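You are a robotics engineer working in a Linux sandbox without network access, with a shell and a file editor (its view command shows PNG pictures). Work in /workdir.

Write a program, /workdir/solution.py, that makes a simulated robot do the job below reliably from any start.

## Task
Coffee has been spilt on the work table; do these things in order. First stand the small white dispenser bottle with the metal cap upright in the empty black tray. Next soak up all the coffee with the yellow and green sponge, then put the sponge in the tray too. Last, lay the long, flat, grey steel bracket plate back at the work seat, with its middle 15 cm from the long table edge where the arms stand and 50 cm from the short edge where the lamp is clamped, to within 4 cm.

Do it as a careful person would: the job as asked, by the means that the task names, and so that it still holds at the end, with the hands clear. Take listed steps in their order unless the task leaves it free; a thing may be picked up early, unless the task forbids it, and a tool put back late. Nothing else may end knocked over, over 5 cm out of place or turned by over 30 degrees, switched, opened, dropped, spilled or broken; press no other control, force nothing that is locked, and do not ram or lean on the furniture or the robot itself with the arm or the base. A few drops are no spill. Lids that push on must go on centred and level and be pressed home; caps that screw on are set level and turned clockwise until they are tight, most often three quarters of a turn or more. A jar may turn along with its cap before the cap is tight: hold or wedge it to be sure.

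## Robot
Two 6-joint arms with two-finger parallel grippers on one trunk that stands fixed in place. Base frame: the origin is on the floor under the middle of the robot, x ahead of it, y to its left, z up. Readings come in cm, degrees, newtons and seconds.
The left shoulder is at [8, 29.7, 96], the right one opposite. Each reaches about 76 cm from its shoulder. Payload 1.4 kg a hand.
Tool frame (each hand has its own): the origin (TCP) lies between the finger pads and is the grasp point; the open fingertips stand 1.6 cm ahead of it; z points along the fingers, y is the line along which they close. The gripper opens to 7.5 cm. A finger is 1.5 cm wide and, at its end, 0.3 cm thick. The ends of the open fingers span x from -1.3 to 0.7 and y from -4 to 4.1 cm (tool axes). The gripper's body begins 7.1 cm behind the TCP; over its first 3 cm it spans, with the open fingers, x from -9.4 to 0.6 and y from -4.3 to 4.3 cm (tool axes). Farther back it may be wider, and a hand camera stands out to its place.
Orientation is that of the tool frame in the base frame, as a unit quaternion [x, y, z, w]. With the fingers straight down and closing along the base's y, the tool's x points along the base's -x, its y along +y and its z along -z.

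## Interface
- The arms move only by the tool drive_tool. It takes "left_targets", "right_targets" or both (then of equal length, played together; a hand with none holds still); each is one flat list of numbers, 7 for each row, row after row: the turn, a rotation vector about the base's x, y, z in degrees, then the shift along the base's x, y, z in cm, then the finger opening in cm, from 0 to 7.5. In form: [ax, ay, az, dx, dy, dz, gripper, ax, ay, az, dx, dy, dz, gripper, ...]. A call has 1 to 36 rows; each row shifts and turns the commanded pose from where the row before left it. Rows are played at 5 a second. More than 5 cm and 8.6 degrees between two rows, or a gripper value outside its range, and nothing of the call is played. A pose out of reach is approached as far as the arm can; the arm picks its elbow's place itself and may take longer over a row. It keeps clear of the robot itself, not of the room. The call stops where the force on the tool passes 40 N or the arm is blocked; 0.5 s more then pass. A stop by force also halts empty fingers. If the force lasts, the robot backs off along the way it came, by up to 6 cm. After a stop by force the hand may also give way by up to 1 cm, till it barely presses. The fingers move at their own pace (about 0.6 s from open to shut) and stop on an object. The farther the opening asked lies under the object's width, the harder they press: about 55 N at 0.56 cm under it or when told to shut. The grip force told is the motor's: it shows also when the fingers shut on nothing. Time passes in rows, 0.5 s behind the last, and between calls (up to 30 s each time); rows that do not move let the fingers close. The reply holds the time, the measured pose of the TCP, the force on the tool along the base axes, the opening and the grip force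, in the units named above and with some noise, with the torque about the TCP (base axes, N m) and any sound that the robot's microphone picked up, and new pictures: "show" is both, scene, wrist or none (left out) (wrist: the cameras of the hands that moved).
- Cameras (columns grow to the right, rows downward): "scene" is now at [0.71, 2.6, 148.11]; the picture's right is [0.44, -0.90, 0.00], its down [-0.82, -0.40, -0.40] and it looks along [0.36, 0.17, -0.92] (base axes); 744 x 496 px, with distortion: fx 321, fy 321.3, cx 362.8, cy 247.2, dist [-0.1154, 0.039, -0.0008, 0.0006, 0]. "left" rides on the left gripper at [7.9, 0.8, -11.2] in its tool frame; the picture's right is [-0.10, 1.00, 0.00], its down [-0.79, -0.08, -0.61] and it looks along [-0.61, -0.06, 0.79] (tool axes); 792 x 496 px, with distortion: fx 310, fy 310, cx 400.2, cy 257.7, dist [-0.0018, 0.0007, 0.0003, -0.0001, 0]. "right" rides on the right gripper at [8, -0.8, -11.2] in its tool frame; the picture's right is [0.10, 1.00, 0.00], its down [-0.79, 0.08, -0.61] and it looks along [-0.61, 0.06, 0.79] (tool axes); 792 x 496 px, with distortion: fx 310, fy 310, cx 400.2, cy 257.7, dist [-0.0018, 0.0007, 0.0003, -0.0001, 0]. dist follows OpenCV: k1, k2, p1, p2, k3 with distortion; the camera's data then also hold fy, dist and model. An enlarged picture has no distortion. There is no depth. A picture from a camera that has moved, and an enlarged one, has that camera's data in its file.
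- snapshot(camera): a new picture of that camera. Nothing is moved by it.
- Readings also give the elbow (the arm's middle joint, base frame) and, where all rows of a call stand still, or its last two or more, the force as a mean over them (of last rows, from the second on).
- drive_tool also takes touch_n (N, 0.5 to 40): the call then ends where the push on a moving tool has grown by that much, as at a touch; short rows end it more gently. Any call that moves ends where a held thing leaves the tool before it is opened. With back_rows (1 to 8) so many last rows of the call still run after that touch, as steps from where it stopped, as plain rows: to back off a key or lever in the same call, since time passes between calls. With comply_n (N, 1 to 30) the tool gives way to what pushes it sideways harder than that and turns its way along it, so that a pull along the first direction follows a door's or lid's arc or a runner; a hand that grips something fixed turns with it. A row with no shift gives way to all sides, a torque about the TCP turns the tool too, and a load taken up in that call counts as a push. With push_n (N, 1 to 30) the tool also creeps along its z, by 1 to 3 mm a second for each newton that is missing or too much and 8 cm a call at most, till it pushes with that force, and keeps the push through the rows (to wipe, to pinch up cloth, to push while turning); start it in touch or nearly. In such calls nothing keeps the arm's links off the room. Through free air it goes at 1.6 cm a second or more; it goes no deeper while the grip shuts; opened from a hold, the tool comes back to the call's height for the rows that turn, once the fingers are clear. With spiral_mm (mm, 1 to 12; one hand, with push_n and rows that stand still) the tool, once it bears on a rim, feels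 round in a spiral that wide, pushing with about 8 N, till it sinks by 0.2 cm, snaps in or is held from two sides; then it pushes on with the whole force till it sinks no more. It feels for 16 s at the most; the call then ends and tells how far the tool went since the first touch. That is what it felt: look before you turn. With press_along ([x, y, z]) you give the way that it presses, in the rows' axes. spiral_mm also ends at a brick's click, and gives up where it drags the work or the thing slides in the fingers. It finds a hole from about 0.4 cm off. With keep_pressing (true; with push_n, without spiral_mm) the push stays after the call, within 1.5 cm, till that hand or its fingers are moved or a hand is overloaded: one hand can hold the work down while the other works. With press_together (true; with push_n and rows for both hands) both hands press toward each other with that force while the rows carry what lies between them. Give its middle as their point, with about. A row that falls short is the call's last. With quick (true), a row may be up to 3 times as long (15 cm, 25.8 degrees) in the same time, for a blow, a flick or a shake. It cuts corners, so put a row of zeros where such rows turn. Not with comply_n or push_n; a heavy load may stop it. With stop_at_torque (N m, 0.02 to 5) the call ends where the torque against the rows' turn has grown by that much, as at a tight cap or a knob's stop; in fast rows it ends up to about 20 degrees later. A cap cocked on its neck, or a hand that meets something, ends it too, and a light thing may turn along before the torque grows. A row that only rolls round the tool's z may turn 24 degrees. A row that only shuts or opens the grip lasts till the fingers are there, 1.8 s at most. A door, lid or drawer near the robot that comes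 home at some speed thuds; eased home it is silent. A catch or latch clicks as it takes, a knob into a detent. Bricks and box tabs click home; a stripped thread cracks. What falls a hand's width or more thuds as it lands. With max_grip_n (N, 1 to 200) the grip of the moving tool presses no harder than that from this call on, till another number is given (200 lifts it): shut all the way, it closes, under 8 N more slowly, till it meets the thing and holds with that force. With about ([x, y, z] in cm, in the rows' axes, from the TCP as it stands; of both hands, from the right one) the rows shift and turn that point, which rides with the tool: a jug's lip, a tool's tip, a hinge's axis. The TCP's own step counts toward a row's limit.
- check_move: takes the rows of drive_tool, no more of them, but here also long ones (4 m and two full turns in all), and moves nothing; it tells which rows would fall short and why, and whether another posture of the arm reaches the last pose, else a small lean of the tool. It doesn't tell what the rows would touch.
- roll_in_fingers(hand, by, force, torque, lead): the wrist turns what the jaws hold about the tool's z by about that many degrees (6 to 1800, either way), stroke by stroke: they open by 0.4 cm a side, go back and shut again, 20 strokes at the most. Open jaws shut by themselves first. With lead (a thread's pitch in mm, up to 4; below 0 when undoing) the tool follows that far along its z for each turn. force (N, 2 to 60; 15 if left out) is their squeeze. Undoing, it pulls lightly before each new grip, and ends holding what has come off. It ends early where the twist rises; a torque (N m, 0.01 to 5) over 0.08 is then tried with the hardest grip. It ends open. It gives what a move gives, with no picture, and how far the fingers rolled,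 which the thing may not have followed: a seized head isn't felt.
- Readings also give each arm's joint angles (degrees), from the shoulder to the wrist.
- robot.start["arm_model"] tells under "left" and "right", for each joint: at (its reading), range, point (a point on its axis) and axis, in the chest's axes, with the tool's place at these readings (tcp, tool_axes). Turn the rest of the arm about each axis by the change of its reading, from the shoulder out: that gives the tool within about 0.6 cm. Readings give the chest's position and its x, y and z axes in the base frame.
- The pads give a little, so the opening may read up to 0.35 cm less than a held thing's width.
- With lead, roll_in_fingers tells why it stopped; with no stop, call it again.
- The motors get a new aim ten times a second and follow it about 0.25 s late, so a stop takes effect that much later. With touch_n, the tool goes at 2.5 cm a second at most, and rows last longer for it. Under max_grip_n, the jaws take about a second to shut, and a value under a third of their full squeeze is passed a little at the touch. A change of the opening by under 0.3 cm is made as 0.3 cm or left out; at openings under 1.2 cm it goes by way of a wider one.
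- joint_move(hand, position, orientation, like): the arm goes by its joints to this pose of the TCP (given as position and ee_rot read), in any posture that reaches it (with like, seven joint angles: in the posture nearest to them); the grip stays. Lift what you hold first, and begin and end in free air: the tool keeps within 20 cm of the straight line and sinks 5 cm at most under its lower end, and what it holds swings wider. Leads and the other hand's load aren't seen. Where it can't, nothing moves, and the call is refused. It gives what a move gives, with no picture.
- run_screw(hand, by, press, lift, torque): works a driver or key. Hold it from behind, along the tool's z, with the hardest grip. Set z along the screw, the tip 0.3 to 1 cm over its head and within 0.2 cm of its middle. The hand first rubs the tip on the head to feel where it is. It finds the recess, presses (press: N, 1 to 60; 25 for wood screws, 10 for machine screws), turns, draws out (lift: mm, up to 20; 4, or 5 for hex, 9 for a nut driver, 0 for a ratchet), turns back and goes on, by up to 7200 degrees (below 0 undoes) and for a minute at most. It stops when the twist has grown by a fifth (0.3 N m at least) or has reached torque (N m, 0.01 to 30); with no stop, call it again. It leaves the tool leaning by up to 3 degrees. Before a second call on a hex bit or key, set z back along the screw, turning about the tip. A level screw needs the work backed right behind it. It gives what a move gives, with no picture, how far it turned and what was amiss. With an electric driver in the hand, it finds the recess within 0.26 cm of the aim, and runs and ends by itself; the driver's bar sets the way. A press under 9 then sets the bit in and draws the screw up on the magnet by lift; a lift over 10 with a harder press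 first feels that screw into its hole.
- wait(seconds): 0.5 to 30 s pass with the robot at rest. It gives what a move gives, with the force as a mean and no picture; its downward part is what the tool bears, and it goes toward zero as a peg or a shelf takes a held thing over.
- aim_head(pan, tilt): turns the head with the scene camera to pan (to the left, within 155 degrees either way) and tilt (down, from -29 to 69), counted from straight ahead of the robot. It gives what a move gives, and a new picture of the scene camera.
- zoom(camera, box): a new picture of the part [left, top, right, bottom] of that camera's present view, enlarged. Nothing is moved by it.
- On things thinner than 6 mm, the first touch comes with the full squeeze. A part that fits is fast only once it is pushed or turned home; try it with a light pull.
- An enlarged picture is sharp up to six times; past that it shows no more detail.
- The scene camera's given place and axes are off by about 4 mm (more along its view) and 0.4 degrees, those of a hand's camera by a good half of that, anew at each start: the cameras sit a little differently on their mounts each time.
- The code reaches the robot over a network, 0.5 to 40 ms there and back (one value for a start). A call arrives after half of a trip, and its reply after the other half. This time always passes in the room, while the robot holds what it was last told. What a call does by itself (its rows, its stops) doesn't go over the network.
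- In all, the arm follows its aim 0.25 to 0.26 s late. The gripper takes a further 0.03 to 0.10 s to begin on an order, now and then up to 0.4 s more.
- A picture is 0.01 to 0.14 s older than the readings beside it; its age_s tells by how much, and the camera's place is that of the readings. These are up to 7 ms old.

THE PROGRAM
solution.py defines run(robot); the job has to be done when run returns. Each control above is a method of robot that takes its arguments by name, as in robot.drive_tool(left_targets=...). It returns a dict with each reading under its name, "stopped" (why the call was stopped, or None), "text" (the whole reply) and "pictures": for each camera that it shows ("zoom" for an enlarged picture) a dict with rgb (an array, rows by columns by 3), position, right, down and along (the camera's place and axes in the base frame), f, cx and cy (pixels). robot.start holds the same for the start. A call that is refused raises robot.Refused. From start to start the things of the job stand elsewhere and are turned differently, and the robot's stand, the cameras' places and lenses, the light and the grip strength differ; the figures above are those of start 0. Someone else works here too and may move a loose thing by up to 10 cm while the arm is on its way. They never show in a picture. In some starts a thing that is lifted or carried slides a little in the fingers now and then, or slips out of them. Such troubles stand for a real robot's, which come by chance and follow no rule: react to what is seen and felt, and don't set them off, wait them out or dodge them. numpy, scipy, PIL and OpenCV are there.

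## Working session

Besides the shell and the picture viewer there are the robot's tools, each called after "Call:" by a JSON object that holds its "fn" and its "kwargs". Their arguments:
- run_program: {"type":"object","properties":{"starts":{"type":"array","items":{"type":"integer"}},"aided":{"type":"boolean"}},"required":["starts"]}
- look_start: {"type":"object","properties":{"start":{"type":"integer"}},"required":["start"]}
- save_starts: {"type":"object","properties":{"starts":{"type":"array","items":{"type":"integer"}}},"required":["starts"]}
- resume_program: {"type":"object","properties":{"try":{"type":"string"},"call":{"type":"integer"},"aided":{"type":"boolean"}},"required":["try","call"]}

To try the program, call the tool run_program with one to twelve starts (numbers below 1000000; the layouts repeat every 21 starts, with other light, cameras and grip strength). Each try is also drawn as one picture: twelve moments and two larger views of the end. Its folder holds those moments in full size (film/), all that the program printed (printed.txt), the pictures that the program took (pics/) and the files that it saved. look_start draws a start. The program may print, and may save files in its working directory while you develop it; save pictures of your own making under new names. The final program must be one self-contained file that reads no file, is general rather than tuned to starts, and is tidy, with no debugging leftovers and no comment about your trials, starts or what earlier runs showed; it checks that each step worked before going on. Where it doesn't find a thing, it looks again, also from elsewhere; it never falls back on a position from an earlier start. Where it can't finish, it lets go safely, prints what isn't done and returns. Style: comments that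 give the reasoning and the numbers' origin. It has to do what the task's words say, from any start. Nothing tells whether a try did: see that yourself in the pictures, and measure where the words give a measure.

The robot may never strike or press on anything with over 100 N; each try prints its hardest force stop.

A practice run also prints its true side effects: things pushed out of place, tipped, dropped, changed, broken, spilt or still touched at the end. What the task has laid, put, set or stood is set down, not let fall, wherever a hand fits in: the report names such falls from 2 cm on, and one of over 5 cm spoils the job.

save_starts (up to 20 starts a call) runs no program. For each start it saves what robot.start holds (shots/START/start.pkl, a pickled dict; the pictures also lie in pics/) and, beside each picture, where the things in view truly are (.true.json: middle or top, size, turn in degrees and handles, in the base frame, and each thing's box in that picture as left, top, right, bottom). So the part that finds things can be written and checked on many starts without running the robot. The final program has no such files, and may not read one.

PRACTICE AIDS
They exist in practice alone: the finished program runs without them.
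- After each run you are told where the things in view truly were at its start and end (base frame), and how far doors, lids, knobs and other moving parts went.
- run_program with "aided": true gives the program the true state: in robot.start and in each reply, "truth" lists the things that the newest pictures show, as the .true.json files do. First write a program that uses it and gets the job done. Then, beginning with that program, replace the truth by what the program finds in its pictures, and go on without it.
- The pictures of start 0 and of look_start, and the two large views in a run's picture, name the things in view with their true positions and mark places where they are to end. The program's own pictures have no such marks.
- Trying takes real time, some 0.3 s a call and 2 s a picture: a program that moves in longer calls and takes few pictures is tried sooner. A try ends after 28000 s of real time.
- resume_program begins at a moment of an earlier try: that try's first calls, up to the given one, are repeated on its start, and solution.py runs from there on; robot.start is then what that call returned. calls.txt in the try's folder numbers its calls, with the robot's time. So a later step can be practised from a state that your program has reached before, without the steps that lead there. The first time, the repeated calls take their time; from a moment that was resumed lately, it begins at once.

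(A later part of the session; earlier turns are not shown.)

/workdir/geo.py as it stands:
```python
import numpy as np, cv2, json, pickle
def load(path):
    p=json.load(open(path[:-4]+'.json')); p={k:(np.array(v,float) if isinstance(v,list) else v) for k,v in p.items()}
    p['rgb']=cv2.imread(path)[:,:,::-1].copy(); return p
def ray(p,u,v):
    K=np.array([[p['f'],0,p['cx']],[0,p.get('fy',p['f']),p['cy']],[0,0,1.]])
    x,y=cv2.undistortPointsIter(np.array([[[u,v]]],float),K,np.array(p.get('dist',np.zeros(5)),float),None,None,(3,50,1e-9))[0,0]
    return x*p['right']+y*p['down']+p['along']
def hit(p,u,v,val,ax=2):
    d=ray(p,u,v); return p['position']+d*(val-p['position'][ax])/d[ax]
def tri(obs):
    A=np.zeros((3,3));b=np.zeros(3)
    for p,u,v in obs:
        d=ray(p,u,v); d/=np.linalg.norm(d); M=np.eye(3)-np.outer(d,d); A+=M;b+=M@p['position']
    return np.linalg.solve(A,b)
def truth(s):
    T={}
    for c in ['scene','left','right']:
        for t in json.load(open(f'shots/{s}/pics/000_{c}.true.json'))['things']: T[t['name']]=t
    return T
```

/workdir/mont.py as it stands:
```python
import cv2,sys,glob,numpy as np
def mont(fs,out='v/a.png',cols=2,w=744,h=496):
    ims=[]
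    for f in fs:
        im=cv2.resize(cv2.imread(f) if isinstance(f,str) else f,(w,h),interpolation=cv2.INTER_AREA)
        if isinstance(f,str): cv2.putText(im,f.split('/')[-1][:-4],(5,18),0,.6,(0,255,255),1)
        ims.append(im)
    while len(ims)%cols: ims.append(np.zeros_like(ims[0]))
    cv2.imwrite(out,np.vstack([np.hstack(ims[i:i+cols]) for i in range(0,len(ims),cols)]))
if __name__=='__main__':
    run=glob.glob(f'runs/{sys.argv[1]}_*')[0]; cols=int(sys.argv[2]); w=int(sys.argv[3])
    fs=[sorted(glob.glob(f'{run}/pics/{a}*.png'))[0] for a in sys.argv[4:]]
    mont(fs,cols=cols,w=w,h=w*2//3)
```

View /workdir/v/a.png

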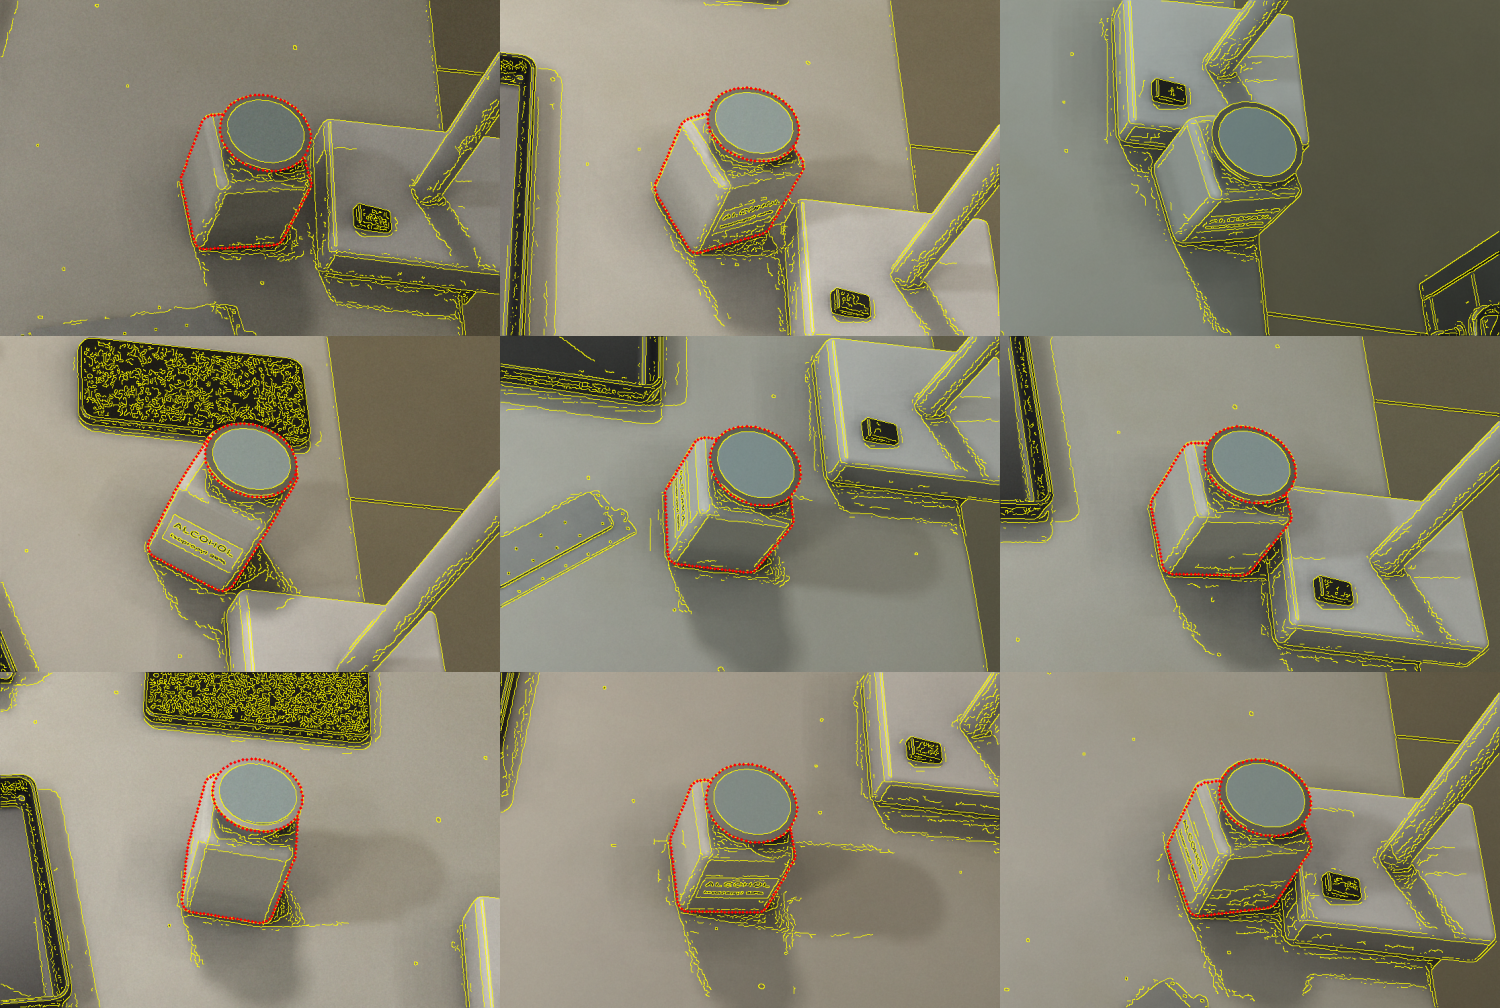

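```bash
cd /workdir; ls; cat src/p1_head.py
```

```text
base.py
e1.py
e2.py
e3.py
e4.py
geo.py
meas.py
mont.py
ovl.py
pics
runs
shots
solution.py
src
start0
tv.py
v
"""Clear up spilt coffee: bottle into the tray, wipe, sponge into the tray, bracket to the seat.

The scene camera finds the things on the table. The hands are truly several degrees off their
readings, so each hand measures a thing again with its own camera before it grips; that gives the
thing's pose in the frame of the readings, in which the grip is then exact.
Lengths are in cm and angles in degrees. A pose is a 4 x 4 matrix in the base frame.
"""
import itertools

import cv2
import numpy as np
from scipy import ndimage, optimize
from scipy.spatial.transform import Rotation

TABLE = 75.0                 # height of the table top
SEAT = (15.0, 50.0)          # the task's distances from the near edge and from the lamp's edge

# Sizes of the things (length, width, height). A thing's frame lies in the middle of its underside.
BOTTLE = (5.6, 5.6, 9.2)
SPONGE = (9.0, 6.0, 3.2)
BRACKET = (15.4, 3.9, 0.3)
TRAY = (24.0, 17.0, 2.2)
TRAY_WALL, TRAY_FLOOR = 0.8, 0.4
LAMP_FOOT = (10.0, 12.0, 3.6)        # with the switch on it; the pole stands in its middle
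POLE_RADIUS = 1.1

# The eleven black holes in the bracket's top, measured in enlarged pictures.
HOLES = np.array([
    [-5.213, -0.324], [-3.301, -0.344], [-1.418, -0.361], [0.444, -0.378], [2.275, -0.395],
    [4.081, -0.411], [5.864, -0.430], [-1.993, 0.803], [-0.037, 0.804], [1.895, 0.808],
    [3.794, 0.809]])
HOLES = np.c_[HOLES, np.full(len(HOLES), BRACKET[2])]


class Failed(Exception):
    """A step that could not be done."""


# ------------------------------------------------------------------------------------ geometry

def shift(x=0.0, y=0.0, z=0.0):
    pose = np.eye(4)
    pose[:3, 3] = x, y, z
    return pose


def turn(x=0.0, y=0.0, z=0.0):
    """The turn by this rotation vector."""
    pose = np.eye(4)
    pose[:3, :3] = Rotation.from_rotvec([x, y, z], degrees=True).as_matrix()
    return pose


def standing(x, y, yaw, z=TABLE):
    return shift(x, y, z) @ turn(z=yaw)


def inverse(pose):
    return np.linalg.inv(pose)


def apply(pose, points):
    return np.asarray(points, float) @ pose[:3, :3].T + pose[:3, 3]


def yaw_of(pose):
    return np.degrees(np.arctan2(pose[1, 0], pose[0, 0]))


def difference(a, b):
    """The step from pose a to pose b as a row gives it: rotation vector, then shift."""
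    spin = Rotation.from_matrix(b[:3, :3] @ a[:3, :3].T).as_rotvec(degrees=True)
    return np.r_[spin, b[:3, 3] - a[:3, 3]]


def stepped(pose, step):
    """The pose turned about its own origin and shifted; the reverse of difference()."""
    result = turn(*step[:3]) @ pose
    result[:3, 3] = pose[:3, 3] + step[3:]
    return result


def apart(a, b):
    """The distance of two poses, seen from above."""
    return np.hypot(*(a[:2, 3] - b[:2, 3]))


def grid(*axes):
    return np.array(list(itertools.product(*axes)), float)


def block(length, width, bottom, top, corner, edge=0.0):
    """Points whose convex hull is a block with rounded corners and rounded top and bottom edges."""
    angles = np.radians(np.arange(0, 360, 15) + 7.5)
    around = np.c_[np.cos(angles), np.sin(angles)]
    core = np.sign(around) * [length / 2 - corner, width / 2 - corner]
    rings = []
    for slope in np.radians([0, 45, 90] if edge else [0]):
        ring = core + around * (corner - edge * (1 - np.cos(slope)))
        for z in (bottom + edge * (1 - np.sin(slope)), top - edge * (1 - np.sin(slope))):
            rings.append(np.c_[ring, np.full(len(ring), z)])
    return np.vstack(rings)


def cylinder(radius, bottom, top):
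    return block(2 * radius, 2 * radius, bottom, top, radius)


# Shapes as the cameras see them: convex parts, each of which hides the outlines of the later ones.
BOTTLE_SHAPE = [cylinder(2.55, 8.95, 9.2), block(5.6, 5.6, 0.0, 7.4, 0.7, 0.6)]
SPONGE_SHAPE = [block(9.0, 6.0, 2.6, 3.2, 0.7, 0.2)]          # the green layer alone
TRAY_SHAPE = [block(24.0, 17.0, 0.0, 2.2, 1.0)]
LAMP_SHAPE = [cylinder(POLE_RADIUS, 3.0, 45.0), block(10.0, 12.0, 0.0, 3.0, 0.6, 0.5)]
```

```bash
cd /workdir; cat src/p2_vision.py; cat tv.py
```

```text
# -------------------------------------------------------------------------------------- vision

def project(pic, points):
    """The pixels at which a picture shows these points."""
    rays = np.asarray(points, float) - pic["position"]
    depth = np.maximum(rays @ pic["along"], 0.1)
    x, y = rays @ pic["right"] / depth, rays @ pic["down"] / depth
    k1, k2, p1, p2, k3 = pic.get("dist", np.zeros(5))
    r2 = np.minimum(x * x + y * y, 4.0)          # the lens formula holds only near the picture
    gain = 1 + r2 * (k1 + r2 * (k2 + r2 * k3))
    u = x * gain + 2 * p1 * x * y + p2 * (r2 + 2 * x * x)
    v = y * gain + 2 * p2 * x * y + p1 * (r2 + 2 * y * y)
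    return np.stack([pic["cx"] + pic["f"] * u, pic["cy"] + pic.get("fy", pic["f"]) * v], -1)


def logs(rgb, blur=0.0):
    """Log colours, in which light, shade and colour cast are mere offsets (12 tames dark grain)."""
    rgb = rgb.astype(np.float32)
    return np.log((cv2.GaussianBlur(rgb, (0, 0), blur) if blur else rgb) + 12)


def greenness(colour):
    return colour[..., 1] - np.maximum(colour[..., 0], colour[..., 2])


class TopView:
    """The level plane at height z, seen from straight above. Rows go along x, columns along y."""

    def __init__(self, pic, area, cell, z=TABLE):
        self.cell = cell
        self.x, self.y = np.arange(*area[:2], cell), np.arange(*area[2:], cell)
        self.xy = np.stack(np.meshgrid(self.x, self.y, indexing="ij"), -1)
        uv = project(pic, np.dstack([self.xy, np.full(self.xy.shape[:2], z)])).astype(np.float32)
        height, width = pic["rgb"].shape[:2]
        self.seen = ((uv >= 0) & (uv <= [width - 1, height - 1])).all(-1)
        pixels = np.median(np.linalg.norm(np.diff(uv, axis=1), axis=-1))
        colour = cv2.remap(logs(pic["rgb"], max(0.6, 0.4 * pixels)), uv[..., 0], uv[..., 1],
                           cv2.INTER_LINEAR, borderMode=cv2.BORDER_REPLICATE)
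        # The bare table is the brighter half of the view; colours are given relative to it.
        light = colour.mean(-1)
        bare = self.seen & (light >= np.median(light[self.seen] if self.seen.any() else light))
        self.colour = colour - (np.median(colour[bare], axis=0) if bare.any() else 0)
        self.light = self.colour.mean(-1)

    def matches(self, value, size, rim, yaws, count=1, hollow=False):
        """The places (x, y, yaw, contrast) where a rectangle's value stands out most from its rim."""
        reach = int((np.hypot(*size) / 2 + 1.5 * rim) / self.cell) + 1
        u, v = np.mgrid[-reach:reach + 1, -reach:reach + 1] * self.cell
        value = np.where(self.seen, value, 0).astype(np.float32)
        scores = []
        for yaw in np.radians(yaws):
            along = np.abs(u * np.cos(yaw) + v * np.sin(yaw)) - size[0] / 2
            across = np.abs(v * np.cos(yaw) - u * np.sin(yaw)) - size[1] / 2
            out = np.maximum(along, across)
            inner = (out < 0) & (out > (-rim if hollow else -np.inf))
            outer = (out > 0.3 * rim) & (out < 1.3 * rim)
            # Each half of the rim counts alone, so that a mere edge of something is no match.
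            side = v * np.cos(yaw) - u * np.sin(yaw) > 0
            scores.append(np.minimum(*[
                cv2.filter2D(value, -1, np.float32(inner / inner.sum() - half / half.sum()))
                for half in (outer & side, outer & ~side)]))
        best, which = np.max(scores, axis=0), np.argmax(scores, axis=0)
        found = []
        for _ in range(count):
            at = np.unravel_index(best.argmax(), best.shape)
            found.append((*self.xy[at], yaws[which[at]], best[at]))
            best[np.linalg.norm(self.xy - self.xy[at], axis=-1) < size[0] / 2] = -np.inf
        return found


def straight_edge(view, axis, outward):
    """Where the table ends across this axis: the line with the greatest fall of light.

    Returns two points of the line and the fall. The better half of the line counts, since
    things and arms hide parts of it.
    """
    light = np.moveaxis(np.where(view.seen, view.light, np.nan), axis, 0)
    across, along = (view.x, view.y) if axis == 0 else (view.y, view.x)
    gap = int(round(0.6 / view.cell))
    fall = np.zeros_like(light)
    fall[gap:-gap] = np.nan_to_num(outward * (light[:-2 * gap] - light[2 * gap:]))
    best = (-np.inf, None)
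    for slope in np.tan(np.radians(np.arange(-3, 3.1, 0.5))):
        lean = slope * (along - along.mean())
        rows = np.arange(len(across))[:, None] + lean / view.cell
        lines = ndimage.map_coordinates(fall, [rows, np.indices(rows.shape)[1]], order=1)
        lines = np.sort(np.minimum(lines, 0.6), axis=1)[:, len(along) // 2:].mean(1)
        near = np.maximum(lines - 0.8 * lines.max(), 0) * (abs(across - across[lines.argmax()]) < 1.5)
        if lines.max() > max(best[0], 0):
            ends = np.c_[np.average(across, weights=near) + lean[[0, -1]], along[[0, -1]]]
            best = (lines.max(), ends if axis == 0 else ends[:, ::-1])
    return best[1], best[0]


class Edges:
    """For eight directions, each pixel's distance to the nearest edge that runs that way."""

    def __init__(self, pic, image, least, hidden=None):
        self.pic = pic
        image = np.atleast_3d(image).astype(np.float32)
        gx, gy = (np.atleast_3d(cv2.Sobel(image, cv2.CV_32F, *order, scale=1 / 8))
                  for order in ((1, 0), (0, 1)))
        strongest = (gx * gx + gy * gy).argmax(-1)[..., None]
        gx, gy = (np.take_along_axis(g, strongest, -1)[..., 0] for g in (gx, gy))
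        least = max(least, 2.5 * np.median(np.hypot(gx, gy)))          # above the grain
        scaled = [np.int16(np.clip(g * 100 / least, -20000, 20000)) for g in (gx, gy)]
        edge = cv2.Canny(*scaled, 100, 170, L2gradient=True) > 0
        self.open = np.ones(edge.shape, bool) if hidden is None else ~hidden
        self.open[[0, -1]] = self.open[:, [0, -1]] = False
        way = np.arctan2(gx, -gy) * 8 / np.pi
        self.distance = np.array([
            cv2.distanceTransform(np.uint8(~(edge & self.open & (abs((way - k + 4) % 8 - 4) < 0.95))),
                                  cv2.DIST_L2, 5) for k in range(8)]).clip(0, 50)

    def pixels(self, points):
        uv = np.round(project(self.pic, points)).astype(int)
        return uv[..., 1].clip(0, self.open.shape[0] - 1), uv[..., 0].clip(0, self.open.shape[1] - 1)

    def outline(self, shape, pose):
        """Points of the shape's outline from this camera, and the way it runs at each."""
        points, ways, hulls = [], [], []
        for part in shape:
            uv = project(self.pic, apply(pose, part)).astype(np.float32)
            ring = cv2.convexHull(uv, returnPoints=False)[:, 0]
            ring = np.r_[ring, ring[0]]
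            sides = np.diff(uv[ring], axis=0)
            run = np.r_[0, np.cumsum(np.linalg.norm(sides, axis=1))]
            stops = np.linspace(0, run[-1], 120 if part is shape[-1] else 60, endpoint=False)
            samples = np.c_[tuple(np.interp(stops, run, part[ring, k]) for k in range(3))]
            sides = sides[np.searchsorted(run, stops, "right") - 1]
            free = [all(cv2.pointPolygonTest(hull, tuple(p), True) < -2 for hull in hulls)
                    for p in project(self.pic, apply(pose, samples))]
            points.append(samples[free])
            ways.append(np.round(np.arctan2(sides[free, 1], sides[free, 0]) * 8 / np.pi).astype(int) % 8)
            hulls.append(uv[ring])
        return np.vstack(points), np.concatenate(ways)

    def fit(self, shape, guesses, offsets, spread):
        """The pose near one of the guesses at which the shape's outline lies best on the edges.

        Each guess is tried at all offsets; the best few are refined, within the spread (degrees,
        then cm) that is likely. Returns the pose and the share of the outline that is confirmed.
        """
        pixel = np.linalg.norm(guesses[0][:3, 3] - self.pic["position"]) / self.pic["f"]
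        loose, tight = max(0.25 / pixel, 2.0), max(0.08 / pixel, 1.5)
        tried = []
        for guess in guesses:
            points, ways = self.outline(shape, guess)
            rows, cols = self.pixels(apply(guess, points) + offsets[:, None])
            near = np.exp(-0.5 * (self.distance[ways, rows, cols] / loose) ** 2)
            score = np.where(self.open[rows, cols], near, 0.3).mean(1)
            tried.append((score.max(), shift(*offsets[score.argmax()]) @ guess))
        tried.sort(key=lambda entry: -entry[0])
        return max((self.refine(shape, pose, spread, loose, tight) for _, pose in tried[:4]),
                   key=lambda entry: entry[1])

    def refine(self, shape, start, spread, loose, tight):
        def gaps(step):
            uv = project(self.pic, apply(stepped(start, step * spread), points))
            return ndimage.map_coordinates(self.distance, [ways, uv[:, 1], uv[:, 0]], order=1, cval=50)

        def cost(step, scale):
            return -np.exp(-0.5 * (gaps(step) / scale) ** 2).sum() + 0.5 * step @ step

        step = np.zeros(6)
        for scale in (loose, tight):
            pose = stepped(start, step * spread)
            points, ways = self.outline(shape, pose)
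            shown = self.open[self.pixels(apply(pose, points))]
            points, ways = points[shown], ways[shown]
            if shown.mean() < 0.3:
                return start, 0.0
            step = optimize.minimize(cost, step, (scale,), "L-BFGS-B",
                                     options={"eps": 0.01, "maxiter": 30}).x
        return stepped(start, step * spread), np.exp(-0.5 * (gaps(step) / tight) ** 2).mean()


def light_edges(pic, hidden=None):
    """Edges down to 0.6 % a pixel, as those of a white thing on the white table are."""
    return Edges(pic, logs(pic["rgb"], 1.2), 0.006, hidden)


def green_edges(pic, hidden=None):
    """The border of what is green; the sponge's top has a greenness of 0.3 to 0.5."""
    green = greenness(logs(pic["rgb"], 1.0)) > 0.14
    return Edges(pic, cv2.GaussianBlur(np.float32(green), (0, 0), 1.5), 0.08, hidden)


def dark_edges(pic):
    """The border of what is far darker than the table."""
    light = logs(pic["rgb"], 0.8).mean(-1)
    dark = light < np.percentile(light, 70) - 0.75
    return Edges(pic, cv2.GaussianBlur(np.float32(dark), (0, 0), 1.5), 0.08)


def fit_standing(edges, shape, guesses, reach):
    """Fits a thing that stands on a level surface."""
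    steps = np.arange(-reach, reach + 0.01, 0.25)
    return edges.fit(shape, guesses, grid(steps, steps, [0]), np.array([0.05, 0.05, 4, 0.5, 0.5, 0.05]))


def dark_spots(pic, place, radius):
    """Small black spots round a place: their pixels, and where they lie at the bracket's height."""
    size = 0.075 * pic["f"] / np.linalg.norm(place - pic["position"])          # a hole is 0.22 wide
    light = logs(pic["rgb"]).mean(-1)
    fine = cv2.GaussianBlur(light, (0, 0), max(0.7, 0.7 * size))
    width = 2 * int(2.5 * size + 2) + 1
    depth = cv2.morphologyEx(fine, cv2.MORPH_BLACKHAT,
                             cv2.getStructuringElement(cv2.MORPH_ELLIPSE, (width, width)))
    rows, cols = np.nonzero((depth == cv2.dilate(depth, np.ones((width, width)))) & (depth > 0.13))
    half, spots = width // 2, []
    for row, col in zip(rows, cols):
        patch = depth[max(row - half, 0):row + half + 1, max(col - half, 0):col + half + 1]
        if patch.shape != (width, width):
            continue
        weight = np.maximum(patch - 0.5 * depth[row, col], 0)
        if not (weight[[0, -1]].any() or weight[:, [0, -1]].any()):          # a dot and no line
            down, right = ndimage.center_of_mass(weight)
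            spots.append((col + right - half, row + down - half, depth[row, col]))
    uv = np.array(sorted(spots, key=lambda spot: -spot[2])).reshape(-1, 3)[:, :2]
    rays = (pic["along"] + np.outer(uv[:, 0] - pic["cx"], pic["right"]) / pic["f"]
            + np.outer(uv[:, 1] - pic["cy"], pic["down"]) / pic["f"])
    run = (place[2] + BRACKET[2] - pic["position"][2]) / np.minimum(rays[:, 2], -0.01)
    xy = (pic["position"] + rays * run[:, None])[:, :2]
    near = np.linalg.norm(xy - place[:2], axis=1) < radius
    return uv[near][:40], xy[near][:40]


def fit_holes(pic, place, radius, spread):
    """The bracket's pose from its holes in an enlarged picture, or None. Nine must be seen."""
    uv, xy = dark_spots(pic, place, radius)
    spots, holes = xy @ [1, 1j], HOLES[:, :2] @ [1, 1j]
    # Take each two spots for two holes of the long row and count the other holes that then fit.
    tried = []
    for (a, b), (i, j) in itertools.product(itertools.permutations(spots, 2), ((0, 5), (1, 6), (1, 4))):
        factor = (b - a) / (holes[j] - holes[i])
        if 0.75 < abs(factor) < 1.3:
            gaps = abs((a + factor * (holes - holes[i]))[:, None] - spots)
            tried.append((np.maximum(1 - (gaps.min(1) / 0.5) ** 2, 0).sum(), a - factor * holes[i],
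                          factor, gaps))
    if not tried:
        return None
    _, middle, factor, gaps = max(tried, key=lambda entry: entry[0])
    start = standing(middle.real, middle.imag, np.angle(factor, deg=True), place[2])
    pairs = np.nonzero(gaps.min(1) < 0.45)[0]
    seen = uv[gaps.argmin(1)]

    def misses(step):
        pixels = project(pic, apply(stepped(start, step * spread), HOLES[pairs])) - seen[pairs]
        return np.r_[pixels.ravel() / 0.3, step]          # a spot's middle is good to 0.3 pixels

    while len(pairs) >= 9:
        step = optimize.least_squares(misses, np.zeros(6)).x
        errors = 0.3 * np.linalg.norm(misses(step)[:-6].reshape(-1, 2), axis=1)
        if errors.max() < 1.5:
            return stepped(start, step * spread)
        pairs = np.delete(pairs, errors.argmax())
    return None
import glob,sys,time
exec(open('src/p1_head.py').read()+open('src/p2_vision.py').read())
from geo import load,truth
from mont import mont
g=lambda s,k:sorted(glob.glob(f'runs/008_start{s}/pics/*_{k}.png'))
S=(0,2,3,5,6,7,8,9,10,11,12,13)
def w(a,m): return round((a+m/2)%m-m/2,1)
def err(P,t,yaw,m): return (P[:2,3]-t['centre'][:2]).round(1).tolist(),float(w(yaw_of(P)-yaw,m))
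def drawfit(E,shape,P,im=None):
    im=E.pic['rgb'][:,:,::-1].copy() if im is None else im
    im[E.distance.min(0)==0]=(0,255,255)
    for u,v in project(E.pic,apply(P,E.outline(shape,P)[0])): cv2.circle(im,(int(u+.5),int(v+.5)),2,(0,0,255),-1)
    return im
if __name__=='__main__':
  ims=[]
  for s in S:
    t0=time.time(); T=truth(s); gl=np.array(T['stained table front']['top']); sc=[load(f) for f in g(s,'scene')]; z=[load(f) for f in g(s,'zoom')]
    e,f=straight_edge(TopView(sc[1],(26,90,-50,-12),.25),1,-1); n,fn=straight_edge(TopView(sc[2],(5,32,54,100),.25),0,-1)
    print(s,'right',(e[:,1]-(gl[1]-47)).round(1),round(f,2),'near',(n[:,0]-(gl[0]-11)).round(1),round(fn,2),end=' ')
    A=(12,80,gl[1]-47,50); V=TopView(z[0],A,.25,TABLE+2.2)
    x,y,a,c=V.matches(np.clip(-V.light,0,1.2),TRAY[:2],.8,np.arange(0,180,3),hollow=True)[0]
    E=dark_edges(z[0]); P,q=fit_standing(E,TRAY_SHAPE,[standing(x,y,a+d) for d in (-2,0,2)],1); t=T['black parts tray']
    print('tray',round(c,2),err(P,t,t['yaw'],180),round(q,2),end=' ')
    V=TopView(z[0],A,.25,TABLE+3.2); m=V.matches(np.clip(greenness(V.colour),0,.3),SPONGE[:2],1,np.arange(0,180,10),2); x,y,a,c=m[0]
    E=green_edges(z[3]); P,q=fit_standing(E,SPONGE_SHAPE,[standing(x,y,a+d) for d in (-5,0,5)],1); t=T['sponge']; cc=np.array(t['corners']); d=cc[0]-cc[3]
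    print('sponge',round(c,2),round(m[1][3],2),err(P,t,np.degrees(np.arctan2(d[1],d[0])),180),round(q,2))
    V=TopView(z[0],A,.25,TABLE+9.2); cy=(V.colour[...,1]+V.colour[...,2])/2-V.colour[...,0]; m=V.matches(np.clip(cy,0,.2),(3.4,3.4),1.3,[0,45],2); x,y,a,c=m[0]
    E=light_edges(z[1]); P,q=fit_standing(E,BOTTLE_SHAPE,[standing(x,y,d) for d in range(0,90,6)],1); t=T['alcohol dispenser']; ims.append(drawfit(E,BOTTLE_SHAPE,P))
    print('    bottle',round(c,3),round(m[1][3],3),err(P,t,t['yaw'],90),round(q,2),end=' ')
    V=TopView(z[0],A,.25,TABLE); bl=V.colour[...,2]-V.colour[...,0]; m=V.matches(np.clip(bl,-.03,.12),(13,3.6),1.,np.arange(0,180,6),2); t=T['steel bracket']
    P=fit_holes(z[2],np.array([m[0][0],m[0][1],TABLE]),12,np.array([.3,.3,5,1,1,.5]))
    print('bracket',round(m[0][3],3),round(m[1][3],3),np.round(np.array(m[0][:2])-t['centre'][:2],1),P is not None and err(P,t,t['yaw']+91.6,360),end=' ')
    E=light_edges(z[0]); P,q=E.fit(LAMP_SHAPE,[standing(x,e[:,1].mean()+3,0) for x in range(28,76,4)],grid(np.arange(-2,2,.25),np.arange(-1.5,1.6,.25),[0]),np.array([.05,.05,1,.5,.5,.05]))
    print('lamp',(P[:2,3]-T['lamp switch']['centre'][:2]).round(1),round(q,2),round(time.time()-t0,1))
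  mont(ims[:9],cols=3,w=500,h=336)
```

```bash
cd /workdir; cat base.py; cat geo.py; cat mont.py; ls runs
```

```text
import numpy as np, cv2, pickle
from scipy.spatial.transform import Rotation as Rot
UPPER,FORE,LINK,FORE_BEND=26.4,25.22,7.4,13.75
WRIST=np.array([-4.4,0,-16.63])
BASE={'left':np.array([6.,30,96]),'right':np.array([6.,-30,96])}
DOWN=np.diag([-1.,1,-1])
def rot(v): return Rot.from_rotvec(v,degrees=True).as_matrix()
def hand_rot(yaw,tilt=0,roll=0):
    return rot([0,0,yaw])@rot([0,-tilt,0])@rot([roll,0,0])@DOWN
def ik(hand,p,R):
    w=p+R@WRIST-BASE[hand]; az=np.arctan2(w[1],w[0])
    rad=np.array([np.cos(az),np.sin(az),0]); side=np.array([-rad[1],rad[0],0]); z=R[:,2]
    pitch=np.arctan2(z@rad,z[2]); u=np.sin(pitch)*rad+[0,0,np.cos(pitch)]
    q=w-LINK*u-2*rad; r,h=q@rad,q[2]; d=np.hypot(r,h)
    c=(d*d-UPPER**2-FORE**2)/(2*UPPER*FORE)
    if abs(c)>1: return None
    bend=np.arccos(c); j2=np.arctan2(r,h)-np.arctan2(FORE*np.sin(bend),UPPER+FORE*np.cos(bend))
    j4=np.degrees(bend)+FORE_BEND; j5=(np.degrees(pitch-j2)-j4+180)%360-180
    j6=np.degrees(np.arcsin(z@side)); x0=np.cross(side,u)
    j7=np.degrees(np.arctan2(np.cross(x0,R[:,0])@z,x0@R[:,0]))
    return np.array([np.degrees(az),np.degrees(j2),j4,j5,j6,j7])
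def proj(p,X):
    d=np.asarray(X,float)-p['position']; z=d@p['along']; x=d@p['right']/z; y=d@p['down']/z
    k=p.get('dist',np.zeros(5)); r2=x*x+y*y; s=1+k[0]*r2+k[1]*r2*r2
    return np.stack([p['cx']+p['f']*x*s, p['cy']+p.get('fy',p['f'])*y*s],-1)
class Arm:
    def __init__(s,robot,hand):
        s.robot,s.hand=robot,hand; s.take(robot.start); s.cp,s.cR=s.p.copy(),s.R.copy(); s.grip=7.5
    def take(s,r):
        s.r=r; h=s.hand; s.p=np.array(r[h+'_position']); s.R=Rot.from_quat(r[h+'_ee_rot']).as_matrix()
    def go(s,p=None,R=None,grip=None,step=3.,turn=6.,tag='',**kw):
        p=s.cp if p is None else np.array(p,float); R=s.cR if R is None else R
        if grip is not None: s.grip=grip
        dv=Rot.from_matrix(R@s.cR.T).as_rotvec(degrees=True); dp=p-s.cp
        n=int(max(1,np.ceil(np.linalg.norm(dp)/step),np.ceil(np.linalg.norm(dv)/turn)))
        row=[float(x) for x in (*(dv/n),*(dp/n),s.grip)]
        while n>0:
            r=s.robot.drive_tool(**{s.hand+'_targets':row*min(n,36)},**kw); n-=36
            if r['stopped']: break
        s.take(r); s.cp,s.cR=p,R
        s.log(tag); 
        if r['stopped']: s.cp,s.cR=s.p.copy(),s.R.copy()
        return r
    def log(s,tag=''):
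        r=s.r;h=s.hand
        print(f"{tag:8s} t{r['time_s']} {h[0]} p",s.p,'err',(s.p-s.cp).round(2),Rot.from_matrix(s.R@s.cR.T).as_rotvec(degrees=True).round(1),'F',r[h+'_force'],'w',r[h+'_width'],r[h+'_gripper_force'],r['stopped'] or '',[v for k,v in r.items() if 'reach' in k] or '')
def tr(r,name):
    for t in r['truth']:
        if t['name']==name: return t
def ortho(p,x0,x1,y0,y1,res,z=75):
    xs=np.arange(x1,x0,-res); ys=np.arange(y1,y0,-res)
    X=np.stack([*np.meshgrid(xs,ys,indexing='ij'),np.full((len(xs),len(ys)),z)],-1)
    uv=proj(p,X).astype(np.float32); return cv2.remap(p['rgb'],uv[...,0],uv[...,1],cv2.INTER_LINEAR)
def zoom_at(robot,p,cam,X,w):
    u,v=proj(p,X); return robot.zoom(camera=cam,box=[int(max(0,u-w)),int(max(0,v-w*2/3)),int(u+w),int(v+w*2/3)])['pictures']['zoom']
import numpy as np, cv2, json, pickle
def load(path):
    p=json.load(open(path[:-4]+'.json')); p={k:(np.array(v,float) if isinstance(v,list) else v) for k,v in p.items()}
    p['rgb']=cv2.imread(path)[:,:,::-1].copy(); return p
def ray(p,u,v):
    K=np.array([[p['f'],0,p['cx']],[0,p.get('fy',p['f']),p['cy']],[0,0,1.]])
    x,y=cv2.undistortPointsIter(np.array([[[u,v]]],float),K,np.array(p.get('dist',np.zeros(5)),float),None,None,(3,50,1e-9))[0,0]
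    return x*p['right']+y*p['down']+p['along']
def hit(p,u,v,val,ax=2):
    d=ray(p,u,v); return p['position']+d*(val-p['position'][ax])/d[ax]
def tri(obs):
    A=np.zeros((3,3));b=np.zeros(3)
    for p,u,v in obs:
        d=ray(p,u,v); d/=np.linalg.norm(d); M=np.eye(3)-np.outer(d,d); A+=M;b+=M@p['position']
    return np.linalg.solve(A,b)
def truth(s):
    T={}
    for c in ['scene','left','right']:
        for t in json.load(open(f'shots/{s}/pics/000_{c}.true.json'))['things']: T[t['name']]=t
    return T
import cv2,sys,glob,numpy as np
def mont(fs,out='v/a.png',cols=2,w=744,h=496):
    ims=[]
    for f in fs:
        im=cv2.resize(cv2.imread(f) if isinstance(f,str) else f,(w,h),interpolation=cv2.INTER_AREA)
        if isinstance(f,str): cv2.putText(im,f.split('/')[-1][:-4],(5,18),0,.6,(0,255,255),1)
        ims.append(im)
    while len(ims)%cols: ims.append(np.zeros_like(ims[0]))
    cv2.imwrite(out,np.vstack([np.hstack(ims[i:i+cols]) for i in range(0,len(ims),cols)]))
if __name__=='__main__':
    run=glob.glob(f'runs/{sys.argv[1]}_*')[0]; cols=int(sys.argv[2]); w=int(sys.argv[3])
    fs=[sorted(glob.glob(f'{run}/pics/{a}*.png'))[0] for a in sys.argv[4:]]
    mont(fs,cols=cols,w=w,h=w*2//3)
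003_start0
004_start0
005_start1
006_start4
007_start4
008_start0
008_start10
008_start11
008_start12
008_start13
008_start2
008_start3
008_start5
008_start6
008_start7
008_start8
008_start9
```

View /workdir/start0/pics/000_scene.png

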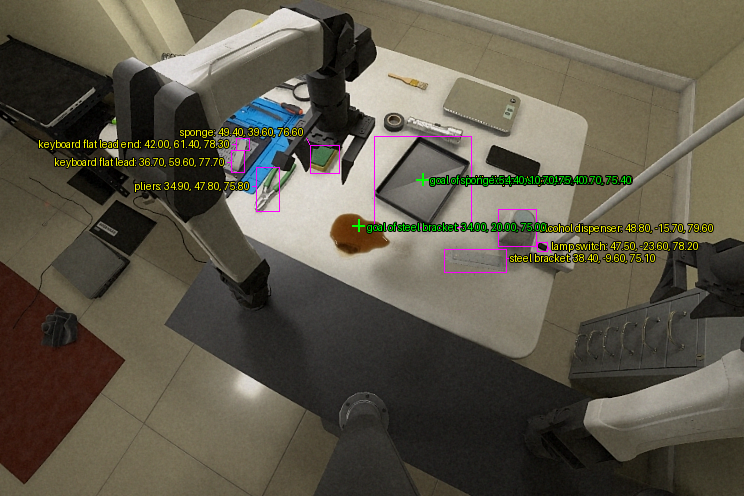

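```bash
cd /workdir; ls runs/008_start0/pics; cat e4.py; python3 - <<'E'
from mont import mont
import glob
g=lambda s,k:sorted(glob.glob(f'runs/008_start{s}/pics/*_{k}.png'))
mont([g(3,'scene')[1],g(3,'zoom')[0],g(3,'zoom')[2],g(3,'zoom')[3],g(6,'scene')[2],g(11,'scene')[2]],cols=2)
E
```

```text
000_left.json
000_left.png
000_right.json
000_right.png
000_scene.json
000_scene.png
006_scene.json
006_scene.png
007_zoom.json
007_zoom.png
008_zoom.json
008_zoom.png
009_zoom.json
009_zoom.png
010_zoom.json
010_zoom.png
011_scene.json
011_scene.png
012_scene.json
012_scene.png
def zoom_on(robot,p,cam,X):
    uv=proj(p,X); h,w=p['rgb'].shape[:2]; lo=np.maximum(uv.min(0),0); hi=np.minimum(uv.max(0),[w,h])
    return robot.zoom(camera=cam,box=[int(lo[0]),int(lo[1]),int(hi[0]),int(hi[1])])['pictures']['zoom']
def cube(c,r,z0=75,z1=75): return np.array([[c[0]+a*r,c[1]+b*r,z] for a in (-1,1) for b in (-1,1) for z in (z0,z1)])
def run(robot):
    L,Rr=Arm(robot,'left'),Arm(robot,'right'); Arm.log=lambda s,t='':None
    L.go([30,32,96]); L.go([35,61,95],hand_rot(45,10))
    Rr.go([23,Rr.cp[1],95]); Rr.go([18,-48,95],hand_rot(-45))
    r=robot.aim_head(pan=8,tilt=58); P=r['pictures']['scene']
    zoom_on(robot,P,'scene',np.array([[20,-42,75],[20,50,75],[75,-42,85],[75,50,75]]))
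    for n,rad,z in (('alcohol dispenser',8,84),('steel bracket',11,75),('sponge',8,78)):
        zoom_on(robot,P,'scene',cube(tr(r,n)['centre'],rad,75,z))
    robot.aim_head(pan=55,tilt=58)
    if tr(r,'sponge')['centre'][0] in (49.4,44.0): robot.aim_head(pan=35,tilt=20)
```

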